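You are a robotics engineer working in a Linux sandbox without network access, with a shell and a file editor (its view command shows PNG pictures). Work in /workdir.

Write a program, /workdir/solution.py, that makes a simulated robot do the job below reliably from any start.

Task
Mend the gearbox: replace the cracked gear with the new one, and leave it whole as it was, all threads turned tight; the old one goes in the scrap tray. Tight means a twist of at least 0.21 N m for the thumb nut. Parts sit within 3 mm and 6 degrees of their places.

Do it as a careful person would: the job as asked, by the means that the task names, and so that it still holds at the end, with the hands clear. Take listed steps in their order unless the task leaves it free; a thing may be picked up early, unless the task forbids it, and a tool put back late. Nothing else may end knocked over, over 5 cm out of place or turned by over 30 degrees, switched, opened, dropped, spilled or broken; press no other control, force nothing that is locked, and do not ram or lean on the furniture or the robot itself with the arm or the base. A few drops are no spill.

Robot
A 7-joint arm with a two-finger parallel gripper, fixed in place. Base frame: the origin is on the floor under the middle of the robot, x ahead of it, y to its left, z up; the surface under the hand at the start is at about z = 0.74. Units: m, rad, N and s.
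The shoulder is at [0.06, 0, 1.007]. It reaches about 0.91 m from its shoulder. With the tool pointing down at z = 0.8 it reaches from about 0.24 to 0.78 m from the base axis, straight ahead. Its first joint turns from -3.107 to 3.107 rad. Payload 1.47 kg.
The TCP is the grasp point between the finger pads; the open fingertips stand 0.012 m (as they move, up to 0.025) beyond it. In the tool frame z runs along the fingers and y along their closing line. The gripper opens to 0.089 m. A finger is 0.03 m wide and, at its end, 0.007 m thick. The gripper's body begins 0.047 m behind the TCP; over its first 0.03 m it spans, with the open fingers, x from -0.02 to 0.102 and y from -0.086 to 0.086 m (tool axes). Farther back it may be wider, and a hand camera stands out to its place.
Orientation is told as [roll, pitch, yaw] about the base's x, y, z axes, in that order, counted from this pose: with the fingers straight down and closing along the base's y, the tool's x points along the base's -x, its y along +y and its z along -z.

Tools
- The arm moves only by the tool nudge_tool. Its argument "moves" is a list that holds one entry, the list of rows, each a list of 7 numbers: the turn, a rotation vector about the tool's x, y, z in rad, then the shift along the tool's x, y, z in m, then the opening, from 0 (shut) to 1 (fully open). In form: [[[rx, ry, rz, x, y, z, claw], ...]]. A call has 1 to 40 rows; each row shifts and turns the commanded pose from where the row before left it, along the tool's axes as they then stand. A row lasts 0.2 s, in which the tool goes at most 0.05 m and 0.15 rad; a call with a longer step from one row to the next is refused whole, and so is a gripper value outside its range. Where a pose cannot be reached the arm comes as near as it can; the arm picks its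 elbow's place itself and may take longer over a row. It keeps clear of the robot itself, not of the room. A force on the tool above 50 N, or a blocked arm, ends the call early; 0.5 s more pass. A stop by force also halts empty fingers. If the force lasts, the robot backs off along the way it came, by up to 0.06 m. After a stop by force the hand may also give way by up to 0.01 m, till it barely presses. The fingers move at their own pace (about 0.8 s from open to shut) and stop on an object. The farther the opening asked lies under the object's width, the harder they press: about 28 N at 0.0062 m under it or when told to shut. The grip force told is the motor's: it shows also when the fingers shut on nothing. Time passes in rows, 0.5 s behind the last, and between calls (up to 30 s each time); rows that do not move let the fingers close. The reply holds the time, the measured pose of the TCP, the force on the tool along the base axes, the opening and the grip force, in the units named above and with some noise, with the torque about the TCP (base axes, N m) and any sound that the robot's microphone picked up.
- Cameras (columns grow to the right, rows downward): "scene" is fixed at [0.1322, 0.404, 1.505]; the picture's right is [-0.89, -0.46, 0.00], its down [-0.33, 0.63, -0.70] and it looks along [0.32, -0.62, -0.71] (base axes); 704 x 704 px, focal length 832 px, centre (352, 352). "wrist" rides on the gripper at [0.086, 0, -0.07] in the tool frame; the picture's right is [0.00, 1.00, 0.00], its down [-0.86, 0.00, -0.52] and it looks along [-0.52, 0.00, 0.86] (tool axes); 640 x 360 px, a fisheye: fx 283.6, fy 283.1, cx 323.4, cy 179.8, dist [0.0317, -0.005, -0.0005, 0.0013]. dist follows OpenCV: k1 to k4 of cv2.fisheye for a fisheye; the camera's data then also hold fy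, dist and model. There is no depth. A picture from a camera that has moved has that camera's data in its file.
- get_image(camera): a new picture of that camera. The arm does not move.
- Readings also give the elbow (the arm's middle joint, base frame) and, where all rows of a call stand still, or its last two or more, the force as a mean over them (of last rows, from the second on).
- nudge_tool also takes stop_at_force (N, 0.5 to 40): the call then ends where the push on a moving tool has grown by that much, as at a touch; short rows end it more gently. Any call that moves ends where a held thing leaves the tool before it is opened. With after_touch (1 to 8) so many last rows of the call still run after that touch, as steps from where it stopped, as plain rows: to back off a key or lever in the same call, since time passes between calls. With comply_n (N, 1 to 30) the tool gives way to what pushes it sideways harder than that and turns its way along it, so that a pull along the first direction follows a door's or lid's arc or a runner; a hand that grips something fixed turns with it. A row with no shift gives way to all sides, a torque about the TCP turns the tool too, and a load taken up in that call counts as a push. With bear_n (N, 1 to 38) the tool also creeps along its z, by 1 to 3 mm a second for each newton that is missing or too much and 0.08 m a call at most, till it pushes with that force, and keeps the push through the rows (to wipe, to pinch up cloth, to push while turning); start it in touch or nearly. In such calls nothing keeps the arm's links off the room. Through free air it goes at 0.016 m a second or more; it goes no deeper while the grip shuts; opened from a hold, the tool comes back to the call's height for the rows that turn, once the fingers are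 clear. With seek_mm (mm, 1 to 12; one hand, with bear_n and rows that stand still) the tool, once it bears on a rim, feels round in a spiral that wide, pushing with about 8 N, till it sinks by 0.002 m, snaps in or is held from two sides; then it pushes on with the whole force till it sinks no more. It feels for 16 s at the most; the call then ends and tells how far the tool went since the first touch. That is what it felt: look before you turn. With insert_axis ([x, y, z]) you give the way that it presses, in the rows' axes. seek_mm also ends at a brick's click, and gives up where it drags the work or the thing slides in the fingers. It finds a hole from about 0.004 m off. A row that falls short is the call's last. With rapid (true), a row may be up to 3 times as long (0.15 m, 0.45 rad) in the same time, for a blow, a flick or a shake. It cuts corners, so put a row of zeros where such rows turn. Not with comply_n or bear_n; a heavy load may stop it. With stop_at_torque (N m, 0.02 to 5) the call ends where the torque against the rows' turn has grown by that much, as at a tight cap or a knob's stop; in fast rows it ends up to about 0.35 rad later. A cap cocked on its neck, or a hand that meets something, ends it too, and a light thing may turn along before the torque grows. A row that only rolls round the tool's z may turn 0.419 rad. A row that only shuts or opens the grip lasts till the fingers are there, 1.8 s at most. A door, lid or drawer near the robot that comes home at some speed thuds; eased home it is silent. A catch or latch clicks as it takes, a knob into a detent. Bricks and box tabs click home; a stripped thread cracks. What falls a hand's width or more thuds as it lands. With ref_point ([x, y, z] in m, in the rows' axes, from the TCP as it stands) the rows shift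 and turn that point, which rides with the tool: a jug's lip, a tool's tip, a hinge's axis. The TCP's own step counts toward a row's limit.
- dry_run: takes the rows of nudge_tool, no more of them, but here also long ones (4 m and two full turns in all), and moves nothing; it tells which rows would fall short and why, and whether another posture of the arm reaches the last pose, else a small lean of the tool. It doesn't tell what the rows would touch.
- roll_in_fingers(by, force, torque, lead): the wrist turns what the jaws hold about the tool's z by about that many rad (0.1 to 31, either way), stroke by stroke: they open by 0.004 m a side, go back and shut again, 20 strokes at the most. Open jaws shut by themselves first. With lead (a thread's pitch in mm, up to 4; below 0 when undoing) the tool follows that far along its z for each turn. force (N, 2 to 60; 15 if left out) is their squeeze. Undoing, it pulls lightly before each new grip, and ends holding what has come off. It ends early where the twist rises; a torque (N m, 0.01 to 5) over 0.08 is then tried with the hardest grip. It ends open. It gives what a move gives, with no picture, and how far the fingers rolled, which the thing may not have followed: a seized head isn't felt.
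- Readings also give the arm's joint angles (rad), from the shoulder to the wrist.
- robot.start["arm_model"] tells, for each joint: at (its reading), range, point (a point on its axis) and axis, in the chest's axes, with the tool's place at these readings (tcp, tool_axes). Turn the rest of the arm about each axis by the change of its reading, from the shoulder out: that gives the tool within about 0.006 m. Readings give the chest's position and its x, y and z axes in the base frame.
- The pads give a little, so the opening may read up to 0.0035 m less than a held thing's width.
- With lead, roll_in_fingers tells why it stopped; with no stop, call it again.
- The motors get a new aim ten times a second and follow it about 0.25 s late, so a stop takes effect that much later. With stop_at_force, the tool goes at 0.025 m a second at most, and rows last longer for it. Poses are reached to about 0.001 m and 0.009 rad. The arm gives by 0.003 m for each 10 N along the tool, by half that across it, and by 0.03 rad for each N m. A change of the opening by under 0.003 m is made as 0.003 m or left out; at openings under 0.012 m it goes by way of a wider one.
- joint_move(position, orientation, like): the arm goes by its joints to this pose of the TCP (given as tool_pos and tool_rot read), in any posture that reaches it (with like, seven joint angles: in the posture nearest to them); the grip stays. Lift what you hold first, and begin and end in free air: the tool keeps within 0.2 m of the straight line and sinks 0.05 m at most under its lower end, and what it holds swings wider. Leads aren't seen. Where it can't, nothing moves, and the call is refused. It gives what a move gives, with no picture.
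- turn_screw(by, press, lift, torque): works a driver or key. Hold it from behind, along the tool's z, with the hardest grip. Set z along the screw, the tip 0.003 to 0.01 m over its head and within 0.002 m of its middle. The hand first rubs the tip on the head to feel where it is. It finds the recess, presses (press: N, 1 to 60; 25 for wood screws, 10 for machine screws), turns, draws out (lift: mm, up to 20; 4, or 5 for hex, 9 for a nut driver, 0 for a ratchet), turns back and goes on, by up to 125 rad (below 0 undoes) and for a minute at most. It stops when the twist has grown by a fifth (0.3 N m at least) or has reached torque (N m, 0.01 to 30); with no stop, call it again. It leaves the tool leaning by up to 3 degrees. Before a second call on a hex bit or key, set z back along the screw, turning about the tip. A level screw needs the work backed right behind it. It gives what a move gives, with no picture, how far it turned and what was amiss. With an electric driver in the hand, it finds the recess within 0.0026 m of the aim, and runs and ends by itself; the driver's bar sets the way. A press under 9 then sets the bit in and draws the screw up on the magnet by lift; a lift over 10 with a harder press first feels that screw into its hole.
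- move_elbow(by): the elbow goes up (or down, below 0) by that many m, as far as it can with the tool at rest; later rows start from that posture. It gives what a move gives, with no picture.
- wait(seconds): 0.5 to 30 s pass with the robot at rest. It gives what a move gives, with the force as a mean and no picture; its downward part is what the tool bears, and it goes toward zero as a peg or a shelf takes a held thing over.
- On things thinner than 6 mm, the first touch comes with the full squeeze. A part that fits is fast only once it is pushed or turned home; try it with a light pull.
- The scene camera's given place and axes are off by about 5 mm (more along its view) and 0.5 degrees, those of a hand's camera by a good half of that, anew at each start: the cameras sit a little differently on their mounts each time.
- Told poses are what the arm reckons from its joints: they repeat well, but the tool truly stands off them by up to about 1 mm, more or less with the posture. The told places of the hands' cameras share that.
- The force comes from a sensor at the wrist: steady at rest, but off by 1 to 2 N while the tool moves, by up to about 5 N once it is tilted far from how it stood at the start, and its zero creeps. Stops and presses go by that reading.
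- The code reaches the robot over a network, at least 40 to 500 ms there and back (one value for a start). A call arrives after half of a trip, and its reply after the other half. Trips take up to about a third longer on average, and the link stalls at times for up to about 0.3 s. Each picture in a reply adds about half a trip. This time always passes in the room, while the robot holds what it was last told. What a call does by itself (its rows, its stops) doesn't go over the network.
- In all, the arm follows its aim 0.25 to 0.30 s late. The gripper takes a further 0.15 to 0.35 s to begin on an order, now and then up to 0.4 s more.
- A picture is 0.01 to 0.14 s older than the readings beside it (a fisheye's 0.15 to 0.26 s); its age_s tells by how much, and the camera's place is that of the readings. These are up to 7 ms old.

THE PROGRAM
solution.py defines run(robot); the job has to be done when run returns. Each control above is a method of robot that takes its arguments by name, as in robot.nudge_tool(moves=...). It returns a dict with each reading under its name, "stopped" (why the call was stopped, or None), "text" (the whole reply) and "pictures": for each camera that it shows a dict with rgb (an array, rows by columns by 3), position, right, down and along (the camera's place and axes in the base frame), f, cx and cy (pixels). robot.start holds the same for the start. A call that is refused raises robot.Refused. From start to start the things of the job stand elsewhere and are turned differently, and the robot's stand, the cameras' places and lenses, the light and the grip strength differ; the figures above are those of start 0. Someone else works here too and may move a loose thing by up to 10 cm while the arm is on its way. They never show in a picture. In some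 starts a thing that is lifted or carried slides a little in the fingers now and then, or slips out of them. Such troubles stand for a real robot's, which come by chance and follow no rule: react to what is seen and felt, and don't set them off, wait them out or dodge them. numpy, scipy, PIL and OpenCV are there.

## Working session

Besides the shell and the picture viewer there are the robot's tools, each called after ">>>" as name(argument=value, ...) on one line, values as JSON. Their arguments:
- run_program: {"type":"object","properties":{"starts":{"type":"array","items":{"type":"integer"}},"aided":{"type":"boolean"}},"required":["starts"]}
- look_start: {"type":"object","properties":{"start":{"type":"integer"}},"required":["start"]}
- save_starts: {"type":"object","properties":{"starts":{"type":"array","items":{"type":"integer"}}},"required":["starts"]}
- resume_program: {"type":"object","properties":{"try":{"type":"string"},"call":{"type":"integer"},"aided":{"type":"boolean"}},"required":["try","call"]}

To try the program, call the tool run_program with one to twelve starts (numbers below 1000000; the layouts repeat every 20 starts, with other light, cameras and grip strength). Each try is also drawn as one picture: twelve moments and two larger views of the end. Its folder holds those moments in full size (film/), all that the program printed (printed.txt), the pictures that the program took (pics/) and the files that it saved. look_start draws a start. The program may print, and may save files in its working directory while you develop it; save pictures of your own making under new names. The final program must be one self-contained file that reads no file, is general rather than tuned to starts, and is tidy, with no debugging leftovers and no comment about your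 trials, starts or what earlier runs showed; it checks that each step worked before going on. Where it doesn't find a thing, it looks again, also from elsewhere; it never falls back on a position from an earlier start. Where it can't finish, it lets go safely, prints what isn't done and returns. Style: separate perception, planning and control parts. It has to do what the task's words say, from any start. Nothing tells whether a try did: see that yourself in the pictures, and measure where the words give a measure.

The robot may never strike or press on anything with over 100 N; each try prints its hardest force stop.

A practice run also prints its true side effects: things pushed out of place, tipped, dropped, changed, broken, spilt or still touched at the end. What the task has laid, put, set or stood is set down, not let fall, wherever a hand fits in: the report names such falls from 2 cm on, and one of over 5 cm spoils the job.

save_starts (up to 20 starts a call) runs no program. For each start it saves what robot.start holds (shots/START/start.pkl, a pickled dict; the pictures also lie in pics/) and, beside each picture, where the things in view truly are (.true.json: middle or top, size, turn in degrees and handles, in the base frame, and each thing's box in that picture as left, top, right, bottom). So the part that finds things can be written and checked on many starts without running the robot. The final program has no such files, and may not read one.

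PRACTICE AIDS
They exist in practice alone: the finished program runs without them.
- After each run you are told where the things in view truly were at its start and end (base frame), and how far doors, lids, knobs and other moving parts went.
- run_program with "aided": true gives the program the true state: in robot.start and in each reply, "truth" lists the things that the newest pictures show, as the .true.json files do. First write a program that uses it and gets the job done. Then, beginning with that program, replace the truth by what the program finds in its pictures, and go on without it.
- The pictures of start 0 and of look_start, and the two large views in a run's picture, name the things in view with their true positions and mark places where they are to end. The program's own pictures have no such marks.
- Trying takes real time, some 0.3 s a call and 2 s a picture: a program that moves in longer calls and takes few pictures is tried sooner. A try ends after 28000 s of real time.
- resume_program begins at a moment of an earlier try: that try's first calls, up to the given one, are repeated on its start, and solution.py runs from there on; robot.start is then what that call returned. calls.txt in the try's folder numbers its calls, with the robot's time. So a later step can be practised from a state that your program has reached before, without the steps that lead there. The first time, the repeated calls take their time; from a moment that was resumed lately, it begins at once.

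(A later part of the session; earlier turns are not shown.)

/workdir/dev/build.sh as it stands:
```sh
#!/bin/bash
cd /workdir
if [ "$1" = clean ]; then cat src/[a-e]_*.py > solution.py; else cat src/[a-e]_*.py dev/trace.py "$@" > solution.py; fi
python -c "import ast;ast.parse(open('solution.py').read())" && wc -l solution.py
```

```bash
cd /workdir && cat src/b_perception.py
```

```text
# ======================================================================================
# Perception
# ======================================================================================

class Camera:
    """The geometry of one picture. `mount` corrects the told place: a shift and a turn."""

    def __init__(self, picture, mount=np.zeros(6)):
        told = np.column_stack([picture["right"], picture["down"], picture["along"]])
        told = Rotation.from_matrix(told).as_matrix()
        self.pose = Pose(np.asarray(picture["position"]) + told @ mount[:3],
                         told @ Rotation.from_rotvec(mount[3:]).as_matrix())
        self.focal = np.array([picture["f"], picture.get("fy", picture["f"])])
        self.centre = np.array([picture["cx"], picture["cy"]])
        self.fisheye = picture["dist"] if picture.get("model") == "fisheye" else None

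    def project(self, points):
        q = self.pose.local(points)
        if self.fisheye is None:
            return q[..., :2] / np.maximum(q[..., 2:], 1e-6) * self.focal + self.centre
        radius = np.hypot(q[..., 0], q[..., 1]) + 1e-12
        angle = np.arctan2(radius, q[..., 2])
        bent = angle * np.polyval([*self.fisheye[::-1], 1.0], angle ** 2)
        return q[..., :2] * (bent / radius)[..., None] * self.focal + self.centre


def table_colour(rgb):
    """The commonest greyish colour in a picture, which serves as its white."""
    pixels = cv2.resize(rgb, None, fx=0.25, fy=0.25, interpolation=cv2.INTER_AREA)
    pixels = pixels.reshape(-1, 3).astype(np.float32) + 1
    tint = np.log(pixels[:, [0, 2]] / pixels[:, [1]])
    usable = (pixels.min(1) > 45) & (pixels.max(1) < 240) & (np.abs(tint).max(1) < 0.35)
    chosen = usable if usable.any() else np.ones(len(pixels), bool)
    for width in (0.1, 0.05, 0.04, 0.04):
        close = usable & (np.linalg.norm(tint - np.median(tint[chosen], 0), axis=1) < width)
        chosen = close if close.any() else chosen
    return np.median(pixels[chosen], 0)


def box_points(xs, ys, zs):
    axes = [np.linspace(*ends, 4) for ends in (xs, ys, zs)]
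    return np.stack(np.meshgrid(*axes), -1).reshape(-1, 3)


def finger_blocks(opening):
    """Blocks in the tool frame that enclose the fingers, their links and the palm."""
    inner = opening / 2
    tip = np.interp(opening, [0.05, FULL_OPENING], [0.0255, 0.015])
    blocks = [box_points((-0.014, 0.014), (inner, inner + 0.0095), (-0.025, tip)),
              box_points((-0.014, 0.014), (inner, inner + 0.016), (-0.025, tip - 0.016)),
              box_points((-0.016, 0.016), (inner + 0.004, inner + 0.023), (-0.04, tip - 0.037)),
              box_points((-0.016, 0.016), (inner + 0.004, inner + 0.04), (-0.06, tip - 0.056)),
              box_points((-0.020, 0.022), (0.0, 0.06), (-0.06, -0.046))]
    return [block * [1, side, 1] for block in blocks for side in (1, -1)]


class View:
    """A white-balanced picture that can be read at points in space."""

    def __init__(self, picture, mount=np.zeros(6), tool=None, opening=FULL_OPENING):
        self.picture, self.tool, self.opening = picture, tool, opening
        self.camera = Camera(picture, mount)
        rgb = np.ascontiguousarray(picture["rgb"])
        self.colour = cv2.GaussianBlur(rgb.astype(np.float32), (0, 0), 0.7) / table_colour(rgb)
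        self.hidden = np.zeros(rgb.shape[:2], np.uint8)
        self.channels = {}
        if self.camera.fisheye is not None:
            rows, columns = np.indices(self.hidden.shape)
            rim = np.hypot(columns - self.camera.centre[0], rows - self.camera.centre[1])
            self.hidden[rim > 0.475 * rgb.shape[1]] = 1
        if tool is not None:
            for block in finger_blocks(opening):
                self.hide(tool.place(block))

    def remounted(self, mount):
        return View(self.picture, mount, self.tool, self.opening)

    def hide(self, points):
        """Leave out what lies within the outline of these points."""
        hull = cv2.convexHull(np.round(self.camera.project(points)).astype(np.int32))
        cv2.fillConvexPoly(self.hidden, hull, 1)
        cv2.polylines(self.hidden, [hull], True, 1, 3)
        self.channels.clear()

    def channel(self, name):
        """One number for each pixel; NaN where the room is hidden."""
        if name not in self.channels:
            image = self._compute(*name).astype(np.float32)
            self.channels[name] = np.where(self.hidden, np.float32("nan"), image)
        return self.channels[name]

    def _compute(self, what, kind=None):
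        if what == "light":
            return np.minimum(self.colour.mean(2), 1.4)
        smooth = cv2.GaussianBlur(self.colour, (0, 0), 1.0) + 0.05
        if what == "bluish":
            return np.clip(np.log(smooth[..., 2] / smooth[..., 0]), -0.03, 0.13)
        if what == "plain":
            light = np.log(smooth.mean(2))
            slope = np.hypot(*np.gradient(light))
            grey = np.log(smooth.max(2) / smooth.min(2)) < 0.11
            return grey & (light > -0.65) & (slope < 0.035)
        hue, saturation, value = cv2.split(cv2.cvtColor(self.colour, cv2.COLOR_RGB2HSV))
        off = np.maximum(np.abs(wrap(hue - kind.hue[0], 360)) - kind.hue[1], 0)
        glare = (kind is NUT) & (np.abs(hue - 56) < 16) & (saturation > 0.12) & (value > 1.3)
        if what == "paint":
            return np.maximum(saturation * value * np.exp(-(off / 8) ** 2), 0.5 * glare)
        tinted = glare | (off < 2.5) & (saturation > 0.27) & (value > 0.25)
        if what == "patch":
            return np.where(~tinted & (value < 0.45), np.nan, tinted)
        return tinted

    def read(self, name, points):
        """The channel at an array of points (rows by columns by 3)."""
        pixels = self.camera.project(points).astype(np.float32)
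        return cv2.remap(self.channel(name), pixels, None, cv2.INTER_LINEAR,
                         borderMode=cv2.BORDER_CONSTANT, borderValue=float("nan"))


def level_grid(centre, z, reach, step):
    """Points on a level square, indexed by x and y."""
    line = np.arange(-reach, reach + step / 2, step)
    xs, ys = np.meshgrid(centre[0] + line, centre[1] + line, indexing="ij")
    return np.stack([xs, ys, np.full_like(xs, z)], -1)


# ---------------------------------------------------------------- patterns and their fit

@dataclass
class Pattern:
    """Points on a thing and how a channel should vary over them.

    `ripple` is a part of that variation whose phase is unknown, as with a gear's teeth.
    """
    channel: tuple
    points: np.ndarray
    shade: np.ndarray
    ripple: np.ndarray = None
    weight: float = 1.0

    def scores(self, views, positions, axes):
        """The mean correlation with the pictures, for each of many poses."""
        return np.mean([self._correlations(view, positions, axes) for view in views], 0)

    def _correlations(self, view, positions, axes):
        values = view.read(self.channel, positions[:, None] + self.points @ axes.transpose(0, 2, 1))
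        seen = np.isfinite(values)
        count = seen.sum(1) + 1e-9
        values = np.where(seen, values, 0)
        values = (values - (values.sum(1) / count)[:, None]) * seen
        match = values @ self.shade
        power = seen @ self.shade ** 2 - (seen @ self.shade) ** 2 / count
        if self.ripple is not None:
            match += np.hypot(values @ self.ripple.real, values @ self.ripple.imag)
            power += seen @ np.abs(self.ripple) ** 2 / 2
        correlation = match / np.sqrt(np.maximum(power, 0) * (values ** 2).sum(1) + 1e-9)
        return correlation * np.minimum(count / (0.35 * len(self.points)), 1)


def rings(radii, count, height, centre=0.0):
    radius, angle = (a.ravel() for a in np.meshgrid(radii, np.arange(count) * 2 * np.pi / count))
    points = np.column_stack([centre + radius * np.cos(angle), radius * np.sin(angle),
                              np.full_like(radius, height)])
    return points, radius, angle


def hole_pattern(channel, height, centre=0.0, weight=1.0):
    points, radius, _ = rings(np.arange(0.0012, 0.0075, 0.0007), 24, height, centre)
    return Pattern(channel, points, np.tanh((radius - BORE) / 0.0006), weight=weight)


def wheel_pattern(kind):
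    points, radius, angle = rings(np.arange(0.022, 0.0331, 0.0012), 5 * TEETH, WHEEL_TOP)
    filled = np.interp(radius, [0.0238, 0.025, 0.0292, 0.0305], [1.0, 0.66, 0.3, 0.0])
    ripple = 2 / np.pi * np.sin(np.pi * filled) * np.exp(1j * TEETH * angle)
    return Pattern(("paint", kind), points, filled, ripple)


def knurl_pattern(kind):
    points, radius, _ = rings(np.arange(0.0105, 0.021, 0.0015), 36, kind.height - 0.005)
    return Pattern(("tinted", kind), points, -np.tanh((radius - kind.radius - 0.0005) / 0.002),
                   weight=0.3)


def outline(half, inset=0.0, step=0.004):
    """Points along a rectangle round the origin."""
    a, b = half[0] - inset, half[1] - inset
    xs = np.linspace(-a, a, int(2 * half[0] / step) + 1)
    ys = np.linspace(-b, b, int(2 * half[1] / step) + 1)
    return np.array([(x, side * b, 0) for x in xs for side in (1, -1)]
                    + [(side * a, y, 0) for y in ys for side in (1, -1)])


def edge_pattern(channel, half, height, insets, step=0.004):
    bands = [outline(half, inset, step) + height * Z for inset in insets]
    shade = np.repeat(np.tanh(np.array(insets) / (0.3 * max(insets))), len(bands[0]))
    return Pattern(channel, np.vstack(bands), shade)


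def patterns_of(kind):
    if kind.shape == "gear":
        return [wheel_pattern(kind), hole_pattern(("paint", kind), kind.height, weight=0.7)]
    if kind.shape == "nut":
        return [hole_pattern(("paint", kind), kind.height), knurl_pattern(kind)]
    if kind.shape == "cover":
        holes = [hole_pattern(("light",), kind.height, centre, 0.2) for centre in COVER_HOLES]
        insets = (-0.005, -0.003, -0.001, 0.001, 0.003, 0.005)
        return [edge_pattern(("bluish",), COVER_HALF, kind.height - 0.002, insets, 0.002), *holes]
    insets = (-0.012, -0.007, -0.002, 0.002, 0.007, 0.012)
    return [edge_pattern(("tinted", kind), TRAY_HALF, kind.height - 0.004, insets)]


def minimum_near(function, start, step, most=None):
    simplex = start + np.vstack([np.zeros(len(start)), np.eye(len(start))]) * step
    return optimize.minimize(function, start, method="Nelder-Mead",
                             options=dict(initial_simplex=simplex, xatol=step / 20, fatol=2e-4, maxfev=most))


def fit_pose(views, patterns, start, shifts, turns=()):
    """Move a thing's pose till its patterns match the pictures best.

    `shifts` and `turns` are vectors: each is a way the pose may move, and its length how far.
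    Gives the pose and each pattern's score.
    """
    twists = np.array([[*s, 0, 0, 0] for s in shifts] + [[0, 0, 0, *t] for t in turns])

    def poses(amounts):
        twist = np.atleast_2d(amounts) @ twists
        return start.pos + twist[:, :3], Rotation.from_rotvec(twist[:, 3:]).as_matrix() @ start.axes

    def misfit(amounts):
        tried = poses(amounts)
        return -sum(p.weight * p.scores(views, *tried) for p in patterns)

    line = np.linspace(-1, 1, {1: 41, 2: 19, 3: 9}[len(twists)])
    grid = np.stack(np.meshgrid(*[line] * len(twists)), -1).reshape(-1, len(twists))
    best = grid[np.argmin(misfit(grid))]
    best = minimum_near(lambda a: misfit(a)[0] + max(np.abs(a).max() - 1.3, 0), best, (line[1] - line[0]) / 2).x
    positions, axes = poses(best)
    return Pose(positions[0], axes[0]), [float(p.scores(views, positions, axes)[0]) for p in patterns]


# ---------------------------------------------------------------- finding things

GOOD_MATCH = {"gear": (0.6, 0.5), "nut": (0.65, 0.4), "cover": (0.55,), "tray": (0.6,)}


def is_match(kind, scores):
    return all(score > least for score, least in zip(scores, GOOD_MATCH[kind.shape]))


def peaks(response, least, apart):
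    """Indices of the local maxima of a map, the highest first."""
    found = np.argwhere((response == ndimage.maximum_filter(response, apart)) & (response > least))
    kept = []
    for index in sorted(map(tuple, found), key=lambda i: -response[i]):
        if all(np.hypot(index[0] - k[0], index[1] - k[1]) > apart / 2 for k in kept):
            kept.append(index)
    return kept


def round_blobs(view, kind, foot, centre, reach):
    """Places where a patch of the thing's colour and size shows."""
    step = 0.002
    grid = level_grid(centre, foot + min(kind.height, 0.014), reach, step)
    mask = np.nan_to_num(view.read(("tinted", kind), grid))
    size = kind.radius / step
    distance = np.hypot(*np.mgrid[-int(2 * size):int(2 * size) + 1, -int(2 * size):int(2 * size) + 1])
    inside, around = distance < size, (distance > 1.4 * size) & (distance < 2 * size)
    response = cv2.filter2D(mask, -1, inside / inside.sum() - around / around.sum(),
                            borderType=cv2.BORDER_CONSTANT)
    return [Pose.upright([*grid[i][:2], foot]) for i in peaks(response, 0.25, int(2 * size))[:8]]


def oblong_blobs(view, kind, foot, centre, reach):
    """Places and headings where a rectangle of the thing's colour and size shows."""
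    step = 0.003
    half, name = (COVER_HALF, ("bluish",)) if kind is COVER else (TRAY_HALF, ("tinted", kind))
    grid = level_grid(centre, foot + 0.7 * kind.height, reach + half[0], step)
    image = view.read(name, grid)
    if kind is COVER:
        image = np.clip(image, 0, 0.08) / 0.08
    image = np.nan_to_num(image)
    window = level_grid((0, 0), 0, step * int(1.5 * half[0] / step), step)
    headings = np.arange(0, np.pi, np.pi / 36)
    responses = []
    for heading in headings:
        beyond = (np.abs(Pose.upright(np.zeros(3), heading).local(window)[..., :2]) - half).max(-1)
        inside, around = beyond < 0, (beyond > 0.004) & (beyond < 0.016)
        responses.append(cv2.filter2D(image, -1, inside / inside.sum() - around / around.sum(),
                                      borderType=cv2.BORDER_CONSTANT))
    best, heading = np.max(responses, 0), headings[np.argmax(responses, 0)]
    return [Pose.upright([*grid[i][:2], foot], heading[i]) for i in peaks(best, 0.25, 25)[:3]]


def measure(view, kind, guess, slack=0.008):
    """The exact pose of an upright thing near a guess, or None if it does not show there."""
    turns = {"cover": [0.06 * Z], "tray": [0.15 * Z]}.get(kind.shape, [])
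    slack = 0.022 if kind is TRAY else slack
    pose, scores = fit_pose([view], patterns_of(kind), guess, [slack * X, slack * Y], turns)
    return pose if is_match(kind, scores) else None


def find_all(view, kind, foot, centre, reach):
    """Every upright thing of a kind that stands at height `foot` within reach of a place."""
    blobs = round_blobs if kind.shape in ("gear", "nut") else oblong_blobs
    found = (measure(view, kind, guess) for guess in blobs(view, kind, foot, centre, reach))
    return sorted((p for p in found if p is not None), key=lambda p: flat_distance(p.pos, centre))


def rise_over_seat(views, kind, seat):
    """How high over its seat a thing hangs on its shaft or studs, or None if it is not on them."""
    half = (kind.post - kind.seat) / 2
    pose, scores = fit_pose(views, patterns_of(kind)[:1], Pose(seat.pos + half * Z, seat.axes), [(half + 0.006) * Z])
    rise = pose.pos[2] - seat.pos[2]
    return rise if scores[0] > (0.4 if kind is COVER else 0.55) and -0.004 < rise < 2 * half - 0.002 else None


def shift_in_hand(view, kind, in_hand):
    """How far along the tool's x a held gear or nut shows from its place, or None if it does not show."""
    patterns = patterns_of(kind)[:1 if kind is NUT else 2]
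    pose, scores = fit_pose([view], patterns, view.tool.compose(in_hand), [0.006 * view.tool.axes[:, 0]])
    return view.tool.local(pose.pos)[0] - in_hand.pos[0] if np.mean(scores) > 0.45 else None


def find_gearbox(view, table):
    """The box's frame, x pointing from the green gear to the cracked one, or None.

    It shows as two nuts the right way apart, with the gears' colours between them.
    """
    nuts = [p.pos for p in round_blobs(view, NUT, table + NUT.seat, (0.45, 0.0), 0.75)]
    best, best_score = None, 0.0
    for first in nuts:
        for second in nuts:
            error = abs(flat_distance(first, second) - 2 * STUD_STATION)
            if error > 0.018:
                continue
            way = second - first
            box = Pose.upright([*(first + way / 2)[:2], table], np.arctan2(way[1], way[0]))
            shares = []
            for kind, station in ((GREEN, -SHAFT_PITCH), (BLUE, 0.0)):
                disc = rings(np.arange(0.01, 0.032, 0.003), 36, kind.seat + WHEEL_TOP, station)[0]
                shares.append(np.nan_to_num(view.read(("tinted", kind), box.place(disc)[None])).mean())
            score = min(shares) * (1 - error / 0.03)
            if min(shares) > 0.02 and score > best_score:
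                best, best_score = box, score
    return best


def calibrate(sightings, studs, height):
    """Solve for the hand camera's mount and the two studs' places.

    A sighting is a picture, a stud's number and the pixel of the hole in that stud's nut,
    whose top is at `height`. Gives the mount, the places and the error left, in pixels.
    """
    def errors(unknown):
        places = unknown[6:].reshape(2, 2)
        return np.concatenate([Camera(picture, unknown[:6]).project([*places[stud], height]) - pixel
                               for picture, stud, pixel in sightings])

    def residuals(unknown):
        spacing = flat_distance(unknown[6:8], unknown[8:]) - 2 * STUD_STATION
        return np.r_[errors(unknown) / 0.4, unknown[:3] / 0.005, unknown[3:6] / 0.008, spacing / 0.0005]

    unknown = optimize.least_squares(residuals, np.r_[np.zeros(6), np.ravel(studs)],
                                     loss="soft_l1", x_scale=0.001).x
    return unknown[:6], unknown[6:].reshape(2, 2), float(np.median(np.abs(errors(unknown))))


# ---------------------------------------------------------------- things that lie anyhow

def rims_of(kind):
    """A thing's body as convex pieces, each given by points along its rims."""
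    if kind.discs:
        return np.array([np.vstack([rings([radius], 20, z)[0] for z in ends]) for radius, *ends in kind.discs])
    cuts = np.linspace(-COVER_HALF[0], COVER_HALF[0], 7)
    return np.array([[(x, side * COVER_HALF[1], z) for x in ends for side in (1, -1) for z in (0, kind.height)]
                     for ends in zip(cuts, cuts[1:])])


def rest_tilts(kind):
    """The tilts at which a round thing can lie on something flat."""
    profile = [(radius, z) for radius, *ends in kind.discs for z in ends] + [(0, 0), (0, kind.height)]
    return [np.arctan2(abs(out), -up) for out, up, _ in ConvexHull(profile).equations if out > -0.5]


class Outline:
    """Compares a round thing's outline and bore with the patch of its colour near a place in some pictures."""

    def __init__(self, views, kind, place, table):
        self.views, self.kind, self.place, self.table = views, kind, place, table
        self.rims = rims_of(kind)
        self.mouths = [hole_pattern(("paint", kind), z) for z in (0.0, kind.height)]
        self.windows = []
        for view in views:
            camera = view.camera
            half = int(1.1 * camera.focal[0] * (kind.radius + kind.height) / np.linalg.norm(place - camera.pose.pos))
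            corner = np.round(camera.project(place)) - half
            patch = cv2.warpAffine(view.channel(("patch", kind)), np.c_[np.eye(2), -corner], (2 * half, 2 * half),
                                   flags=cv2.INTER_NEAREST, borderValue=float("nan"))
            self.windows.append((camera, corner, np.isfinite(patch), np.nan_to_num(patch)))

    def overlap(self, pose):
        points, shared, joint = pose.place(self.rims), 0.0, 1.0
        for camera, corner, seen, patch in self.windows:
            drawn = np.zeros(patch.shape, np.uint8)
            for piece in np.round(16 * (camera.project(points) - corner)).astype(np.int32):
                cv2.fillConvexPoly(drawn, cv2.convexHull(piece), 1, shift=4)
            inside = patch[drawn > 0].sum()
            shared += inside
            joint += patch.sum() + np.count_nonzero(seen & (drawn > 0)) - inside
        return shared / joint

    def bore(self, pose):
        """How well the bore's mouth shows at whichever end faces each camera."""
        facing = [self.mouths[int(pose.local(view.camera.pose.pos)[2] > 0)] for view in self.views]
        return np.mean([mouth.scores([view], pose.pos[None], pose.axes[None]) for mouth, view in zip(facing, self.views)])

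    def merit(self, pose):
        """How well a pose fits; a little less for one that floats and much less for one in the table."""
        gap = pose.place(self.rims)[..., 2].min() - self.table
        return (self.overlap(pose) + 0.2 * max(self.bore(pose), 0)
                - 15 * np.clip(gap - 0.0005, 0, 0.003) - 30 * max(-gap - 0.0005, 0))

    def _pose(self, amounts):
        """A pose from its middle's shift in units of 8 mm, and its heading and tilt in units of 0.3 rad."""
        axes = turn_about(Z, 0.3 * amounts[3]) @ turn_about(Y, 0.3 * amounts[4])
        return Pose(self.place + 0.008 * amounts[:3] - self.kind.middle * axes[:, 2], axes)

    def _on_table(self, amounts):
        pose = self._pose(amounts)
        return Pose(pose.pos - (pose.place(self.rims)[..., 2].min() - self.table) * Z, pose.axes)

    def _improve(self, amounts, free, posing, steps, most):
        """Change the amounts with the indices `free` for the better. Gives them and their merit."""
        def changed(values):
            return amounts + values @ np.eye(5)[free]
        values = np.zeros(len(free))
        for step in steps:
            fit = minimum_near(lambda v: -self.merit(posing(changed(v))), values, step, most)
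            values = fit.x
        return changed(values), -fit.fun

    def _best(self, tilts, shifts, turns, posing):
        """The best pose and its merit, beginning from some tilts in all headings."""
        starts = [np.array([0, 0, 0, heading, tilt]) / 0.3 for tilt in tilts
                  for heading in np.linspace(0, 2 * np.pi, 1 + int(9 * np.sin(tilt)), endpoint=False)]
        rough = sorted((self._improve(a, shifts, posing, [1.0], 30) for a in starts), key=lambda fit: -fit[1])
        fine = [self._improve(a, shifts + turns, posing, [0.6, 0.3], 150) for a, _ in rough[:5]]
        amounts, merit = max(fine, key=lambda fit: fit[1])
        return posing(amounts), merit

    def best_pose(self):
        """The pose that fits best, and its merit. In doubt, the thing lies flat, and on the table."""
        flat = rest_tilts(self.kind)
        fits = [self._best(flat, [0, 1], [3], self._on_table),
                self._best(flat, [0, 1, 2], [3], self._pose),
                self._best(np.linspace(0, np.pi, 7), [0, 1, 2], [3, 4], self._pose)]
        return fits[np.argmax([merit - doubt for (_, merit), doubt in zip(fits, (0.0, 0.02, 0.05))])]


def lumps(views, kind, centre, reach, table):
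    """Places in space where the pictures agree on a lump of a thing's colour, the plainest first."""
    step = 0.004
    grid = np.array([level_grid(centre, table + z, reach, step) for z in np.arange(0.004, 0.12, step)])
    looks = np.array([[view.read(("tinted", kind), level) for level in grid] for view in views])
    seen = np.isfinite(looks).sum(0)
    solid = np.nan_to_num(looks).sum(0) / np.maximum(seen, 1) * (seen >= 2) > 0.8
    size = 0.5 * kind.radius / step
    response = ndimage.gaussian_filter(solid.astype(np.float32), size, mode="constant")
    level, flat = response.argmax(0), response.max(0)
    return [grid[(level[i], *i)] for i in peaks(flat, 0.08, int(4 * size))]


def find_fallen(views, kind, centre, reach, table, is_possible):
    """The pose of a round thing that may lie any way up and on top of others, or None.

    Something may hide it from one side, so each picture is also left out in turn.
    """
    best, best_merit = None, 0.6
    for chosen in (views, *combinations(views, len(views) - 1)):
        for place in islice(filter(is_possible, lumps(chosen, kind, centre, reach, table)), 3):
            pose, merit = Outline(chosen, kind, place, table).best_pose()
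            if chosen is views and merit > 0.88:
                return pose
            if merit > best_merit:
                best, best_merit = pose, merit
    return best


# ---------------------------------------------------------------- the table, and the cameras

class TableMap:
    """Which parts of the table round the gearbox are seen to be bare."""
    STEP = 0.005

    def __init__(self, views, box):
        self.grid = level_grid(box.pos, box.pos[2], 0.42, self.STEP)
        looks = np.array([view.read(("plain",), self.grid) for view in views])
        self.seen = np.isfinite(looks).any(0)
        bare = ndimage.binary_opening(self.seen & ~(looks < 0.5).any(0), iterations=2)
        labels, count = ndimage.label(bare)
        near = np.linalg.norm(self.grid - box.pos, axis=-1) < 0.2
        sizes = ndimage.sum(near, labels, np.arange(1, count + 1))
        self.bare = np.isin(labels, 1 + np.flatnonzero(sizes > 0.3 * sizes.max(initial=0)))


class Eyes:
    """Takes pictures. The hand camera's place is tied to the TCP's reading."""

    def __init__(self, robot, arm):
        self.robot, self.arm = robot, arm
        self.mount = np.zeros(6)
        first = robot.start.get("pictures", {}).get("wrist") or self._picture("wrist")
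        self.tcp_in_camera = Camera(first).pose.local(arm.tool.pos)

    def _picture(self, camera):
        return self.robot.get_image(camera=camera)["pictures"][camera]

    def scene(self):
        return View(self._picture("scene"))

    def wrist(self):
        picture, tool = self._picture("wrist"), self.arm.tool
        position = tool.pos - Camera(picture).pose.axes @ self.tcp_in_camera
        return View({**picture, "position": position}, self.mount, tool, self.arm.opening)
```

```bash
cd /workdir && cat dev/inject.py dev/trace.py dev/outcomes.py; python dev/outcomes.py 019 | head -60
```

```text
# ---- development fault injector: opens the fingers in mid-carry to exercise the recovery
_I=dict(n=0,rng=None)
def _inject(f,name,k):
    job=_T.get('job')
    if job is None: return f(**k)
    if _I['rng'] is None: _I['rng']=np.random.default_rng([SEED,int(abs(job.scout.eyes.tcp_in_camera).sum()*1e7)])
    _rng=_I['rng']
    if name=='nudge_tool' and job.hand.part is not None and job.arm.held_width is not None and not job.hand.part.astray \
            and job.hand.part.kind.shape in SHAPES and _I['n']<MOST and 'bear_n' not in k and 'stop_at_force' not in k and len(k['moves'][0])>3 and _rng.random()<RATE:
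        rows=k['moves'][0]; i=int(_rng.integers(0,max(len(rows)-2,1))); _I['n']+=1
        w=min((job.arm.opening+0.02)/FULL_OPENING,1)
        tumble=_rng.random()<TUMBLE and job.arm.height>job.hand.travel_height-0.004
        _w('INJECT %s at row %d of %d tumble %s'%(job.hand.part.name,i,len(rows),tumble)); print('inject',job.hand.part.name,'tumble'*int(tumble))
        if tumble:
            a=_rng.uniform(0.6,1.2)/9
            f(moves=[rows[:max(i,len(rows)//2)]+[[0,0,0,0,0,-0.015,0]]+[[0,a,0,0,0,0,0]]*9+[[0,0,0,0,0,0,w]]*5+[[0,-a,0,0,0,0,w]]*9])
        else:
            f(moves=[[row if j<i else [*row[:6],w] for j,row in enumerate(rows)]])
        r=dict(f(moves=[[[0,0,0,0,0,0,w]]*3])); r['stopped']='the held thing left the tool (injected)'
        return r
    return f(**k)
_T['inject']=_inject


# ---- development tracing (not part of the final file)
import pickle as _pk, functools as _ft, traceback as _tb
_T=dict(f=None,depth=0,log=[],n=0,last=None)
def _w(s): _T['f'].write('  '*_T['depth']+s+'\n'); _T['f'].flush()
def _fmt(x):
    if isinstance(x,Part): return x.name
    if isinstance(x,Kind): return x.shape
    if isinstance(x,Stance): return 'S(%s y%.2f l%.2f w%.3f)'%(np.round(x.pos*1e3,1).tolist(),x.yaw,x.lean,x.width)
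    if isinstance(x,Pose): return 'P(%s %.3f t%.1f)'%(np.round(x.pos*1e3,1).tolist(),x.yaw,np.degrees(x.tilt))
    if isinstance(x,(float,np.floating)): return '%.4f'%x
    if isinstance(x,np.ndarray): return str(np.round(x,4).tolist()) if x.size<10 else 'arr'
    if isinstance(x,(list,tuple)): return '['+', '.join(_fmt(i) for i in x)+']' if len(x)<8 else 'list%d'%len(x)
    if x is None or isinstance(x,(bool,int,str,np.bool_)): return str(x)
    return type(x).__name__
def _wrap(fn,name,skip,quiet=False):
    @_ft.wraps(fn)
    def g(*a,**k):
        if quiet:
            r=fn(*a,**k); _w('. %s(%s) -> %s'%(name,', '.join(_fmt(x) for x in a[skip:]),_fmt(r))); return r
        _w('> %s(%s)'%(name,', '.join(_fmt(x) for x in a[skip:]))); _T['depth']+=1
        try: r=fn(*a,**k)
        except Exception as e: _w('!! %r'%e); raise
        finally: _T['depth']-=1
        if r is not None: _w('< %s %s'%(name,_fmt(r)))
        return r
    return g
for _c in (Job,Scout,Hand):
  for _n,_f in list(vars(_c).items()):
    if callable(_f) and _n not in('__init__','steps','run','first_looks','hover','rise','safe_height','three_wrists','places_round','open_for','sink_to','aim_at','_park_load','_ground_load'): setattr(_c,_n,_wrap(_f,_n,1))
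for _n in ('fit_pose','calibrate','find_gearbox','rise_over_seat','shift_in_hand','find_fallen'): globals()[_n]=_wrap(globals()[_n],_n,{'calibrate':3,'rise_over_seat':1,'shift_in_hand':1,'find_fallen':1}.get(_n,2),True)
Outline.best_pose=_wrap(Outline.best_pose,'best_pose',1,True)
class _Spy:
    def __init__(s,r): s.r=r; s.start=r.start; s.Refused=r.Refused; _T['last']=r.start
    def __getattr__(s,name):
        def call(**k):
            r=_T.get('inject',lambda f,n,k:f(**k))(getattr(s.r,name),name,k); _T['n']+=1
            if name=='get_image':
                L=_T['last']; job=_T.get('job'); p=dict(r['pictures'][k['camera']])
                _T['log'].append(dict(tag=str(_T['n']),cam=k['camera'],pic=p,pos=L.get('tool_pos'),rot=L.get('tool_rot'),w=L.get('grip_width'),truth=r.get('truth'),mount=job and job.scout.eyes.mount,tic=job and job.scout.eyes.tcp_in_camera,table=job and job.kit.table,held=job and job.hand.part and job.hand.part.name,in_hand=job and job.hand.in_hand and (job.hand.in_hand.pos,job.hand.in_hand.axes),box=job and job.layout and (job.layout.box.pos,job.layout.box.yaw)))
                h=''
                if job and job.hand.part and r.get('truth'):
                    tr=r['truth']; tr=tr['things'] if isinstance(tr,dict) else tr
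                    tl=job.arm.tool
                    c=[t for t in tr if 'centre' in t and flat_distance(t['centre'],tl.pos)<0.02 and abs(t['centre'][2]-tl.pos[2])<0.06]
                    h=' TRUE '+' '.join('%s %s tilt %s'%(t['name'],np.round(tl.local(t['centre'])*1e3,1),t['tilt']) for t in c)
                _w('#%d PIC %d %s%s'%(_T['n'],len(_T['log'])-1,k['camera'],h))
            elif name=='dry_run':
                _w('#%d dry_run %r'%(_T['n'],str(r.get('would fall short'))[:100]))
            else:
                _T['last']=r
                o={a:b for a,b in k.items() if a!='moves'}
                m=np.array(k['moves'][0]) if 'moves' in k else None
                extra=[l for l in r['text'].split('\n') if not l.startswith(('clock','tool_','ft_','grip','joint','elbow','chest','mean force','stopped in'))]
                _w('#%d %s %s t%.0f p%s r%s F%s Tz%s w%.4f q%s %s %s'%(_T['n'],name if m is None else '%dr'%len(m),o or '',r['clock'],np.round(np.array(r['tool_pos'])*1e3,1).tolist(),r['tool_rot'],r.get('mean force',r['ft_force']),r['ft_torque'][2],r['grip_width'],' '.join('%.1f'%q for q in r['joint angles']),(r['stopped'] or '')[:110],extra or ''))
            return r
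        return call
def run(robot):
    _T['f']=open('trace.txt','w')
    try:
        job=Job(_Spy(robot)); _T['job']=job; job.run()
    except Exception: _w(_tb.format_exc()); print(_tb.format_exc()[-600:])
    finally:
        print('clock',_T['last']['clock'],'calls',_T['n'],'pics',len(_T['log']))
        for e in _T['log']: e['pic']['rgb']=cv2.imencode('.png',e['pic']['rgb'])[1]
        _pk.dump(_T['log'],open('log.pkl','wb'))
exec(open('/workdir/dev/t7.py').read().split("def one(a)")[0])
NAMES['cover']='acrylic cover'
for d in sorted(glob.glob(f'/workdir/runs/{sys.argv[1]}_*')):
    r=d.split('/')[-1]; L=log(r); print('==',r); S=iter(sets(r)); part=None
    for l in open(d+'/trace.txt'):
        l=l.strip()
        if l.startswith('INJECT'): print(' ',l[:60])
        if l.startswith('< close_views'):
            part,idx=next(S); mid=np.mean([L[i]['pos'] for i in idx],0)
            ts=[t for i in idx for t in things(L[i]['truth'],NAMES[part])] if L[idx[0]]['truth'] else []
            t=min(ts,key=lambda t:flat_distance(t['centre'],mid)) if ts else None
            print('     pic',idx[0],'true',t and (t['centre'],t['tilt']),end=' ')
        if l.startswith('< spot_fallen'): print('found',l[14:60])
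        if l.startswith('. rise_over_seat') and part and not l.endswith('None'): print('rise',l.split('->')[1]); 
        if l.startswith('< take_up_first') and part: print('       ',l[16:70])
        if l.startswith(('> fit_','> lay_aside','> scrap')): part=None
        if l.startswith('!!') and l!=last: print('    ',l[:110])
        last=l
== 019_start0
  INJECT cover at row 2 of 5 tumble False
     !! Slipped('it slipped out of the fingers')
     pic 34 true ([0.358, -0.16, 0.744], 0) found P([357.7, -159.4, 739.9] 1.545 t0.0)
  INJECT cover at row 2 of 6 tumble False
     !! Slipped('it slipped out of the fingers')
     pic 39 true ([0.381, -0.162, 0.744], 180) found P([381.0, -161.7, 739.9] 1.498 t0.0)
     pic 42 true ([0.381, -0.162, 0.744], 180) found P([380.6, -161.4, 739.9] 1.487 t0.0)
  INJECT cover at row 2 of 6 tumble False
     !! Slipped('it slipped out of the fingers')
     pic 47 true ([0.393, -0.162, 0.744], 0) found P([392.8, -161.7, 739.9] 1.508 t0.0)
     pic 50 true ([0.393, -0.162, 0.744], 0) found P([393.1, -161.2, 739.9] 1.496 t0.0)
== 019_start11
  INJECT cover at row 3 of 6 tumble False
     !! Slipped('it slipped out of the fingers')
     pic 12 true None found P([387.2, 184.9, 739.4] 2.450 t0.0)
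  INJECT cover at row 0 of 7 tumble False
     !! Slipped('it slipped out of the fingers')
     pic 36 true ([0.41, 0.203, 0.744], 180) found P([410.1, 203.4, 739.4] 2.455 t0.0)
     pic 39 true ([0.41, 0.203, 0.744], 180) found P([410.4, 202.8, 739.4] 2.452 t0.0)
  INJECT cover at row 1 of 5 tumble False
     !! Slipped('it slipped out of the fingers')
     pic 44 true ([0.415, 0.208, 0.744], 180) found P([414.4, 208.2, 739.4] 2.499 t0.0)
== 019_start12
  INJECT cover at row 0 of 6 tumble False
     !! Slipped('it slipped out of the fingers')
     pic 33 true ([0.404, -0.112, 0.744], 180) found P([403.9, -111.4, 740.1] 1.545 t0.0)
     pic 36 true ([0.404, -0.112, 0.744], 180) found P([405.0, -112.0, 740.1] 1.550 t0.0)
== 019_start3
  INJECT cover at row 0 of 5 tumble False
     !! Slipped('it slipped out of the fingers')
     pic 32 true ([0.359, 0.215, 0.744], 0) found P([357.8, 215.7, 740.4] 2.342 t0.0)
  INJECT cover at row 2 of 6 tumble False
     !! Slipped('it slipped out of the fingers')
     pic 37 true None found P([404.0, 195.0, 740.4] 2.250 t0.0)
     pic 40 true None found P([378.7, 228.0, 740.4] 2.260 t0.0)
     pic 43 true None found P([378.5, 228.3, 740.4] 2.261 t0.0)
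  INJECT cover at row 2 of 5 tumble False
     !! Slipped('it slipped out of the fingers')
     pic 48 true ([0.406, 0.249, 0.744], 0) found P([405.3, 250.3, 740.4] 2.335 t0.0)
     pic 51 true ([0.406, 0.249, 0.744], 0) found P([405.3, 249.9, 740.4] 2.328 t0.0)
== 019_start4
  INJECT cover at row 2 of 8 tumble False
     !! Slipped('it slipped out of the fingers')
     pic 12 true ([0.415, 0.255, 0.748], 178) found P([414.3, 254.3, 740.1] 2.529 t0.0)
     pic 15 true ([0.415, 0.255, 0.748], 178) found P([414.8, 255.6, 740.1] 2.515 t0.0)
  INJECT cover at row 1 of 5 tumble False
     !! Slipped('it slipped out of the fingers')
     pic 39 true None found P([416.8, 252.1, 740.1] 2.513 t0.0)
  INJECT cover at row 2 of 5 tumble False
     !! Slipped('it slipped out of the fingers')
     pic 44 true ([0.416, 0.25, 0.744], 180) found P([416.0, 249.5, 740.1] 2.568 t0.0)
== 019_start7
  INJECT cover at row 2 of 5 tumble False
     !! Slipped('it slipped out of the fingers')
     pic 33 true ([0.354, -0.21, 0.744], 0) found P([353.3, -208.7, 740.0] 1.521 t0.0)
  INJECT cover at row 2 of 5 tumble False
     !! Slipped('it slipped out of the fingers')
     pic 38 true ([0.359, -0.209, 0.744], 0) found P([357.9, -208.1, 740.0] 1.538 t0.0)
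  INJECT cover at row 0 of 5 tumble False
```

```bash
cd /workdir && dev/build.sh
```

```text
1928 solution.py
```

>>> run_program(starts=[1,2,6,13,17,18,19], aided=true)

```text
start 1: the program ran to its end; ended at 841 s after 433 calls; force stops 0; side effects: none; picture: runs/020_start1/film.png
truly, at the start (base frame, m): new gear middle [0.536, 0.359, 0.762], turned -106.0 degrees; blue gear middle [0.451, 0.296, 0.784], turned -45.0 degrees; green gear middle [0.481, 0.266, 0.789], turned -45.0 degrees; acrylic cover middle [0.451, 0.296, 0.806], turned -45.0 degrees; thumb nut middle [0.386, 0.361, 0.818], turned -45.0 degrees; thumb nut middle [0.516, 0.231, 0.818], turned -45.0 degrees; cracked gear middle [0.422, 0.325, 0.779], turned -45.0 degrees; scrap tray top [0.343, 0.436, 0.744], turned -147.0 degrees; scrap tray middle [0.343, 0.436, 0.755], turned -147.0 degrees
truly, at the end (base frame, m): new gear middle [0.421, 0.325, 0.779], turned -111.0 degrees; blue gear middle [0.451, 0.296, 0.784], turned -43.0 degrees; green gear middle [0.481, 0.266, 0.789], turned -45.0 degrees; acrylic cover middle [0.452, 0.296, 0.806], turned -45.0 degrees; thumb nut middle [0.386, 0.361, 0.818], turned -48.0 degrees; thumb nut middle [0.516, 0.231, 0.818], turned -5.0 degrees; cracked gear middle [0.344, 0.435, 0.766], turned -30.0 degrees; scrap tray top [0.343, 0.436, 0.744], turned -147.0 degrees; scrap tray middle [0.343, 0.436, 0.755], turned -147.0 degrees; gearbox leaflet middle [0.746, 0.398, 0.873], turned -48.0 degrees
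Trouble at 'fit the cover': it slipped out of the fingers
The gearbox is mended.
clock 840.7 calls 433 pics 51

start 2: the program ran to its end; ended at 787 s after 434 calls; force stops 0; side effects: none; picture: runs/020_start2/film.png
truly, at the start (base frame, m): new gear middle [0.604, -0.066, 0.762], turned -50.0 degrees; blue gear middle [0.478, -0.16, 0.784], turned -90.0 degrees; green gear middle [0.478, -0.202, 0.789], turned -90.0 degrees; acrylic cover middle [0.478, -0.16, 0.806], turned -90.0 degrees; thumb nut middle [0.478, -0.068, 0.818], turned -90.0 degrees; thumb nut middle [0.478, -0.252, 0.818], turned -90.0 degrees; cracked gear middle [0.478, -0.118, 0.779], turned -90.0 degrees; scrap tray top [0.528, 0.1, 0.744], turned -90.0 degrees
truly, at the end (base frame, m): new gear middle [0.478, -0.118, 0.779], turned -63.0 degrees; blue gear middle [0.478, -0.16, 0.784], turned -90.0 degrees; green gear middle [0.478, -0.202, 0.789], turned -122.0 degrees; acrylic cover middle [0.478, -0.161, 0.806], turned -90.0 degrees; thumb nut middle [0.478, -0.068, 0.818], turned -64.0 degrees; thumb nut middle [0.478, -0.252, 0.818], turned -42.0 degrees; cracked gear middle [0.527, 0.098, 0.766], turned -60.0 degrees; scrap tray top [0.528, 0.1, 0.744], turned -90.0 degrees; scrap tray middle [0.528, 0.1, 0.755], turned -90.0 degrees; gearbox leaflet middle [0.799, -0.063, 0.873], turned -97.0 degrees
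Trouble at 'fit the green gear': the green gear has slid in the fingers
The gearbox is mended.
clock 787.1 calls 434 pics 48

start 6: the program ran to its end; ended at 1030 s after 460 calls; force stops 0; side effects: none; picture: runs/020_start6/film.png
truly, at the start (base frame, m): new gear middle [0.533, -0.319, 0.762], turned 27.0 degrees; blue gear middle [0.478, -0.16, 0.784], turned -90.0 degrees; green gear middle [0.478, -0.202, 0.789], turned -90.0 degrees; acrylic cover middle [0.478, -0.16, 0.806], turned -90.0 degrees; thumb nut middle [0.478, -0.068, 0.818], turned -90.0 degrees; thumb nut middle [0.478, -0.252, 0.818], turned -90.0 degrees; cracked gear middle [0.478, -0.118, 0.779], turned -90.0 degrees; scrap tray top [0.528, 0.1, 0.744], turned -90.0 degrees
truly, at the end (base frame, m): new gear middle [0.478, -0.118, 0.779], turned 70.0 degrees; blue gear middle [0.478, -0.16, 0.784], turned -136.0 degrees; green gear middle [0.478, -0.202, 0.789], turned -180.0 degrees; acrylic cover middle [0.478, -0.16, 0.806], turned -90.0 degrees; thumb nut middle [0.478, -0.068, 0.818], turned -31.0 degrees; thumb nut middle [0.478, -0.252, 0.818], turned -30.0 degrees; cracked gear middle [0.529, 0.098, 0.766], turned -90.0 degrees; scrap tray top [0.528, 0.1, 0.744], turned -90.0 degrees; scrap tray middle [0.528, 0.1, 0.755], turned -90.0 degrees; gearbox leaflet middle [0.743, -0.122, 0.873], turned -81.0 degrees
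Trouble at 'take off the nut at the green gear': it slipped out of the fingers
Trouble at 'take off the nut at the new gear': it slipped out of the fingers
Trouble at 'fit the blue gear': it slipped out of the fingers
The gearbox is mended.
clock 1028.3 calls 460 pics 60

start 13: the program ran to its end; ended at 718 s after 399 calls; force stops 0; side effects: none; picture: runs/020_start13/film.png
truly, at the start (base frame, m): new gear middle [0.403, -0.328, 0.762], turned -104.0 degrees; blue gear middle [0.478, -0.16, 0.784], turned -90.0 degrees; green gear middle [0.478, -0.202, 0.789], turned -90.0 degrees; acrylic cover middle [0.478, -0.16, 0.806], turned -90.0 degrees; thumb nut middle [0.478, -0.068, 0.818], turned -90.0 degrees; thumb nut middle [0.478, -0.252, 0.818], turned -90.0 degrees; cracked gear middle [0.478, -0.118, 0.779], turned -90.0 degrees; scrap tray top [0.528, 0.1, 0.744], turned -90.0 degrees; scrap tray middle [0.528, 0.1, 0.755], turned -90.0 degrees
truly, at the end (base frame, m): new gear middle [0.478, -0.118, 0.779], turned -54.0 degrees; blue gear middle [0.478, -0.16, 0.784], turned 138.0 degrees; green gear middle [0.478, -0.202, 0.789], turned -59.0 degrees; acrylic cover middle [0.478, -0.161, 0.806], turned -90.0 degrees; thumb nut middle [0.478, -0.068, 0.818], turned -63.0 degrees; thumb nut middle [0.478, -0.252, 0.818], turned -53.0 degrees; cracked gear middle [0.527, 0.097, 0.766], turned -60.0 degrees; scrap tray top [0.528, 0.1, 0.744], turned -90.0 degrees; scrap tray middle [0.528, 0.1, 0.755], turned -90.0 degrees; gearbox leaflet middle [0.76, -0.168, 0.873], turned -83.0 degrees
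The gearbox is mended.
clock 718.2 calls 399 pics 45

start 17: the program ran to its end; ended at 745 s after 385 calls; force stops 0; side effects: none; picture: runs/020_start17/film.png
truly, at the start (base frame, m): new gear middle [0.438, -0.312, 0.762], turned -163.0 degrees; blue gear middle [0.478, -0.06, 0.784], turned -90.0 degrees; green gear middle [0.478, -0.102, 0.789], turned -90.0 degrees; acrylic cover middle [0.478, -0.06, 0.806], turned -90.0 degrees; thumb nut middle [0.478, 0.032, 0.818], turned -90.0 degrees; thumb nut middle [0.478, -0.152, 0.818], turned -90.0 degrees; cracked gear middle [0.478, -0.018, 0.779], turned -90.0 degrees; scrap tray top [0.528, 0.2, 0.744], turned -90.0 degrees; gearbox leaflet middle [0.724, -0.068, 0.873], turned -90.0 degrees
truly, at the end (base frame, m): new gear middle [0.478, -0.018, 0.779], turned -129.0 degrees; blue gear middle [0.478, -0.06, 0.784], turned -90.0 degrees; green gear middle [0.478, -0.102, 0.789], turned -90.0 degrees; acrylic cover middle [0.478, -0.061, 0.806], turned -90.0 degrees; thumb nut middle [0.478, 0.032, 0.818], turned -73.0 degrees; thumb nut middle [0.478, -0.152, 0.818], turned -8.0 degrees; cracked gear middle [0.53, 0.199, 0.766], turned -60.0 degrees; scrap tray top [0.528, 0.2, 0.744], turned -90.0 degrees; scrap tray middle [0.528, 0.2, 0.755], turned -90.0 degrees; gearbox leaflet middle [0.724, -0.068, 0.873], turned -90.0 degrees
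The gearbox is mended.
clock 744.7 calls 385 pics 42

start 18: the program ran to its end; ended at 482 s after 281 calls; force stops 0; side effects: none; picture: runs/020_start18/film.png
truly, at the start (base frame, m): new gear middle [0.5, 0.233, 0.762], turned -108.0 degrees; blue gear middle [0.557, 0.331, 0.784], turned -45.0 degrees; green gear middle [0.587, 0.301, 0.789], turned -45.0 degrees; acrylic cover middle [0.557, 0.331, 0.806], turned -45.0 degrees; thumb nut middle [0.492, 0.396, 0.818], turned -45.0 degrees; thumb nut middle [0.622, 0.266, 0.818], turned -45.0 degrees; cracked gear middle [0.528, 0.36, 0.779], turned -45.0 degrees; scrap tray top [0.409, 0.55, 0.744], turned -45.0 degrees; scrap tray middle [0.409, 0.55, 0.755], turned -45.0 degrees
truly, at the end (base frame, m): new gear middle [0.5, 0.233, 0.762], turned -108.0 degrees; blue gear middle [0.498, 0.14, 0.757], turned -75.0 degrees; green gear middle [0.587, 0.161, 0.752], turned 105.0 degrees; acrylic cover middle [0.357, 0.351, 0.744], turned -45.0 degrees; thumb nut middle [0.397, 0.42, 0.749], turned 1.0 degrees; thumb nut middle [0.666, 0.15, 0.749], turned -140.0 degrees; cracked gear middle [0.541, 0.554, 0.762], turned -54.0 degrees; scrap tray top [0.406, 0.554, 0.744], turned -42.0 degrees; scrap tray middle [0.406, 0.554, 0.755], turned -42.0 degrees; gearbox leaflet middle [0.682, 0.607, 0.873], turned -45.0 degrees
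Trouble at 'put the cracked gear in the tray': it slipped out of the fingers
Trouble at 'put the cracked gear in the tray': it slipped out of the fingers
Trouble at 'put the cracked gear in the tray': the arm did not get to [0.541 0.554 0.892]: out of reach
Trouble at 'put the cracked gear in the tray': the arm did not get to [0.541 0.554 0.892]: out of reach
Trouble at 'put the cracked gear in the tray': the arm did not get to [0.541 0.554 0.892]: out of reach
Trouble at 'put the cracked gear in the tray': the arm did not get to [0.541 0.554 0.892]: out of reach
Trouble at 'put the cracked gear in the tray': the arm did not get to [0.542 0.554 0.892]: out of reach
Not done: put the cracked gear in the tray; fit the new gear; fit the blue gear; fit the green gear; fit the cover; screw on the nut at the green gear; screw on the nut at the new gear; see that the cracked gear is still in the tray
clock 482.1 calls 281 pics 36

start 19: the program ran to its end; ended at 696 s after 379 calls; force stops 0; side effects: none; picture: runs/020_start19/film.png
truly, at the start (base frame, m): new gear middle [0.553, -0.316, 0.762], turned 141.0 degrees; blue gear middle [0.478, -0.11, 0.784], turned -90.0 degrees; green gear middle [0.478, -0.152, 0.789], turned -90.0 degrees; acrylic cover middle [0.478, -0.11, 0.806], turned -90.0 degrees; thumb nut middle [0.478, -0.018, 0.818], turned -90.0 degrees; thumb nut middle [0.478, -0.202, 0.818], turned -90.0 degrees; cracked gear middle [0.478, -0.068, 0.779], turned -90.0 degrees; scrap tray top [0.522, 0.07, 0.744], turned 157.0 degrees; scrap tray middle [0.522, 0.07, 0.755], turned 157.0 degrees; gearbox leaflet middle [0.779, -0.124, 0.873], turned -94.0 degrees
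truly, at the end (base frame, m): new gear middle [0.478, -0.068, 0.779], turned 170.0 degrees; blue gear middle [0.478, -0.11, 0.784], turned -91.0 degrees; green gear middle [0.478, -0.152, 0.789], turned -90.0 degrees; acrylic cover middle [0.478, -0.11, 0.806], turned -90.0 degrees; thumb nut middle [0.478, -0.018, 0.818], turned -64.0 degrees; thumb nut middle [0.478, -0.202, 0.818], turned -53.0 degrees; cracked gear middle [0.523, 0.068, 0.766], turned -75.0 degrees; scrap tray top [0.522, 0.07, 0.744], turned 157.0 degrees; scrap tray middle [0.522, 0.07, 0.755], turned 157.0 degrees; gearbox leaflet middle [0.779, -0.124, 0.873], turned -94.0 degrees
The gearbox is mended.
clock 695.6 calls 379 pics 42
```

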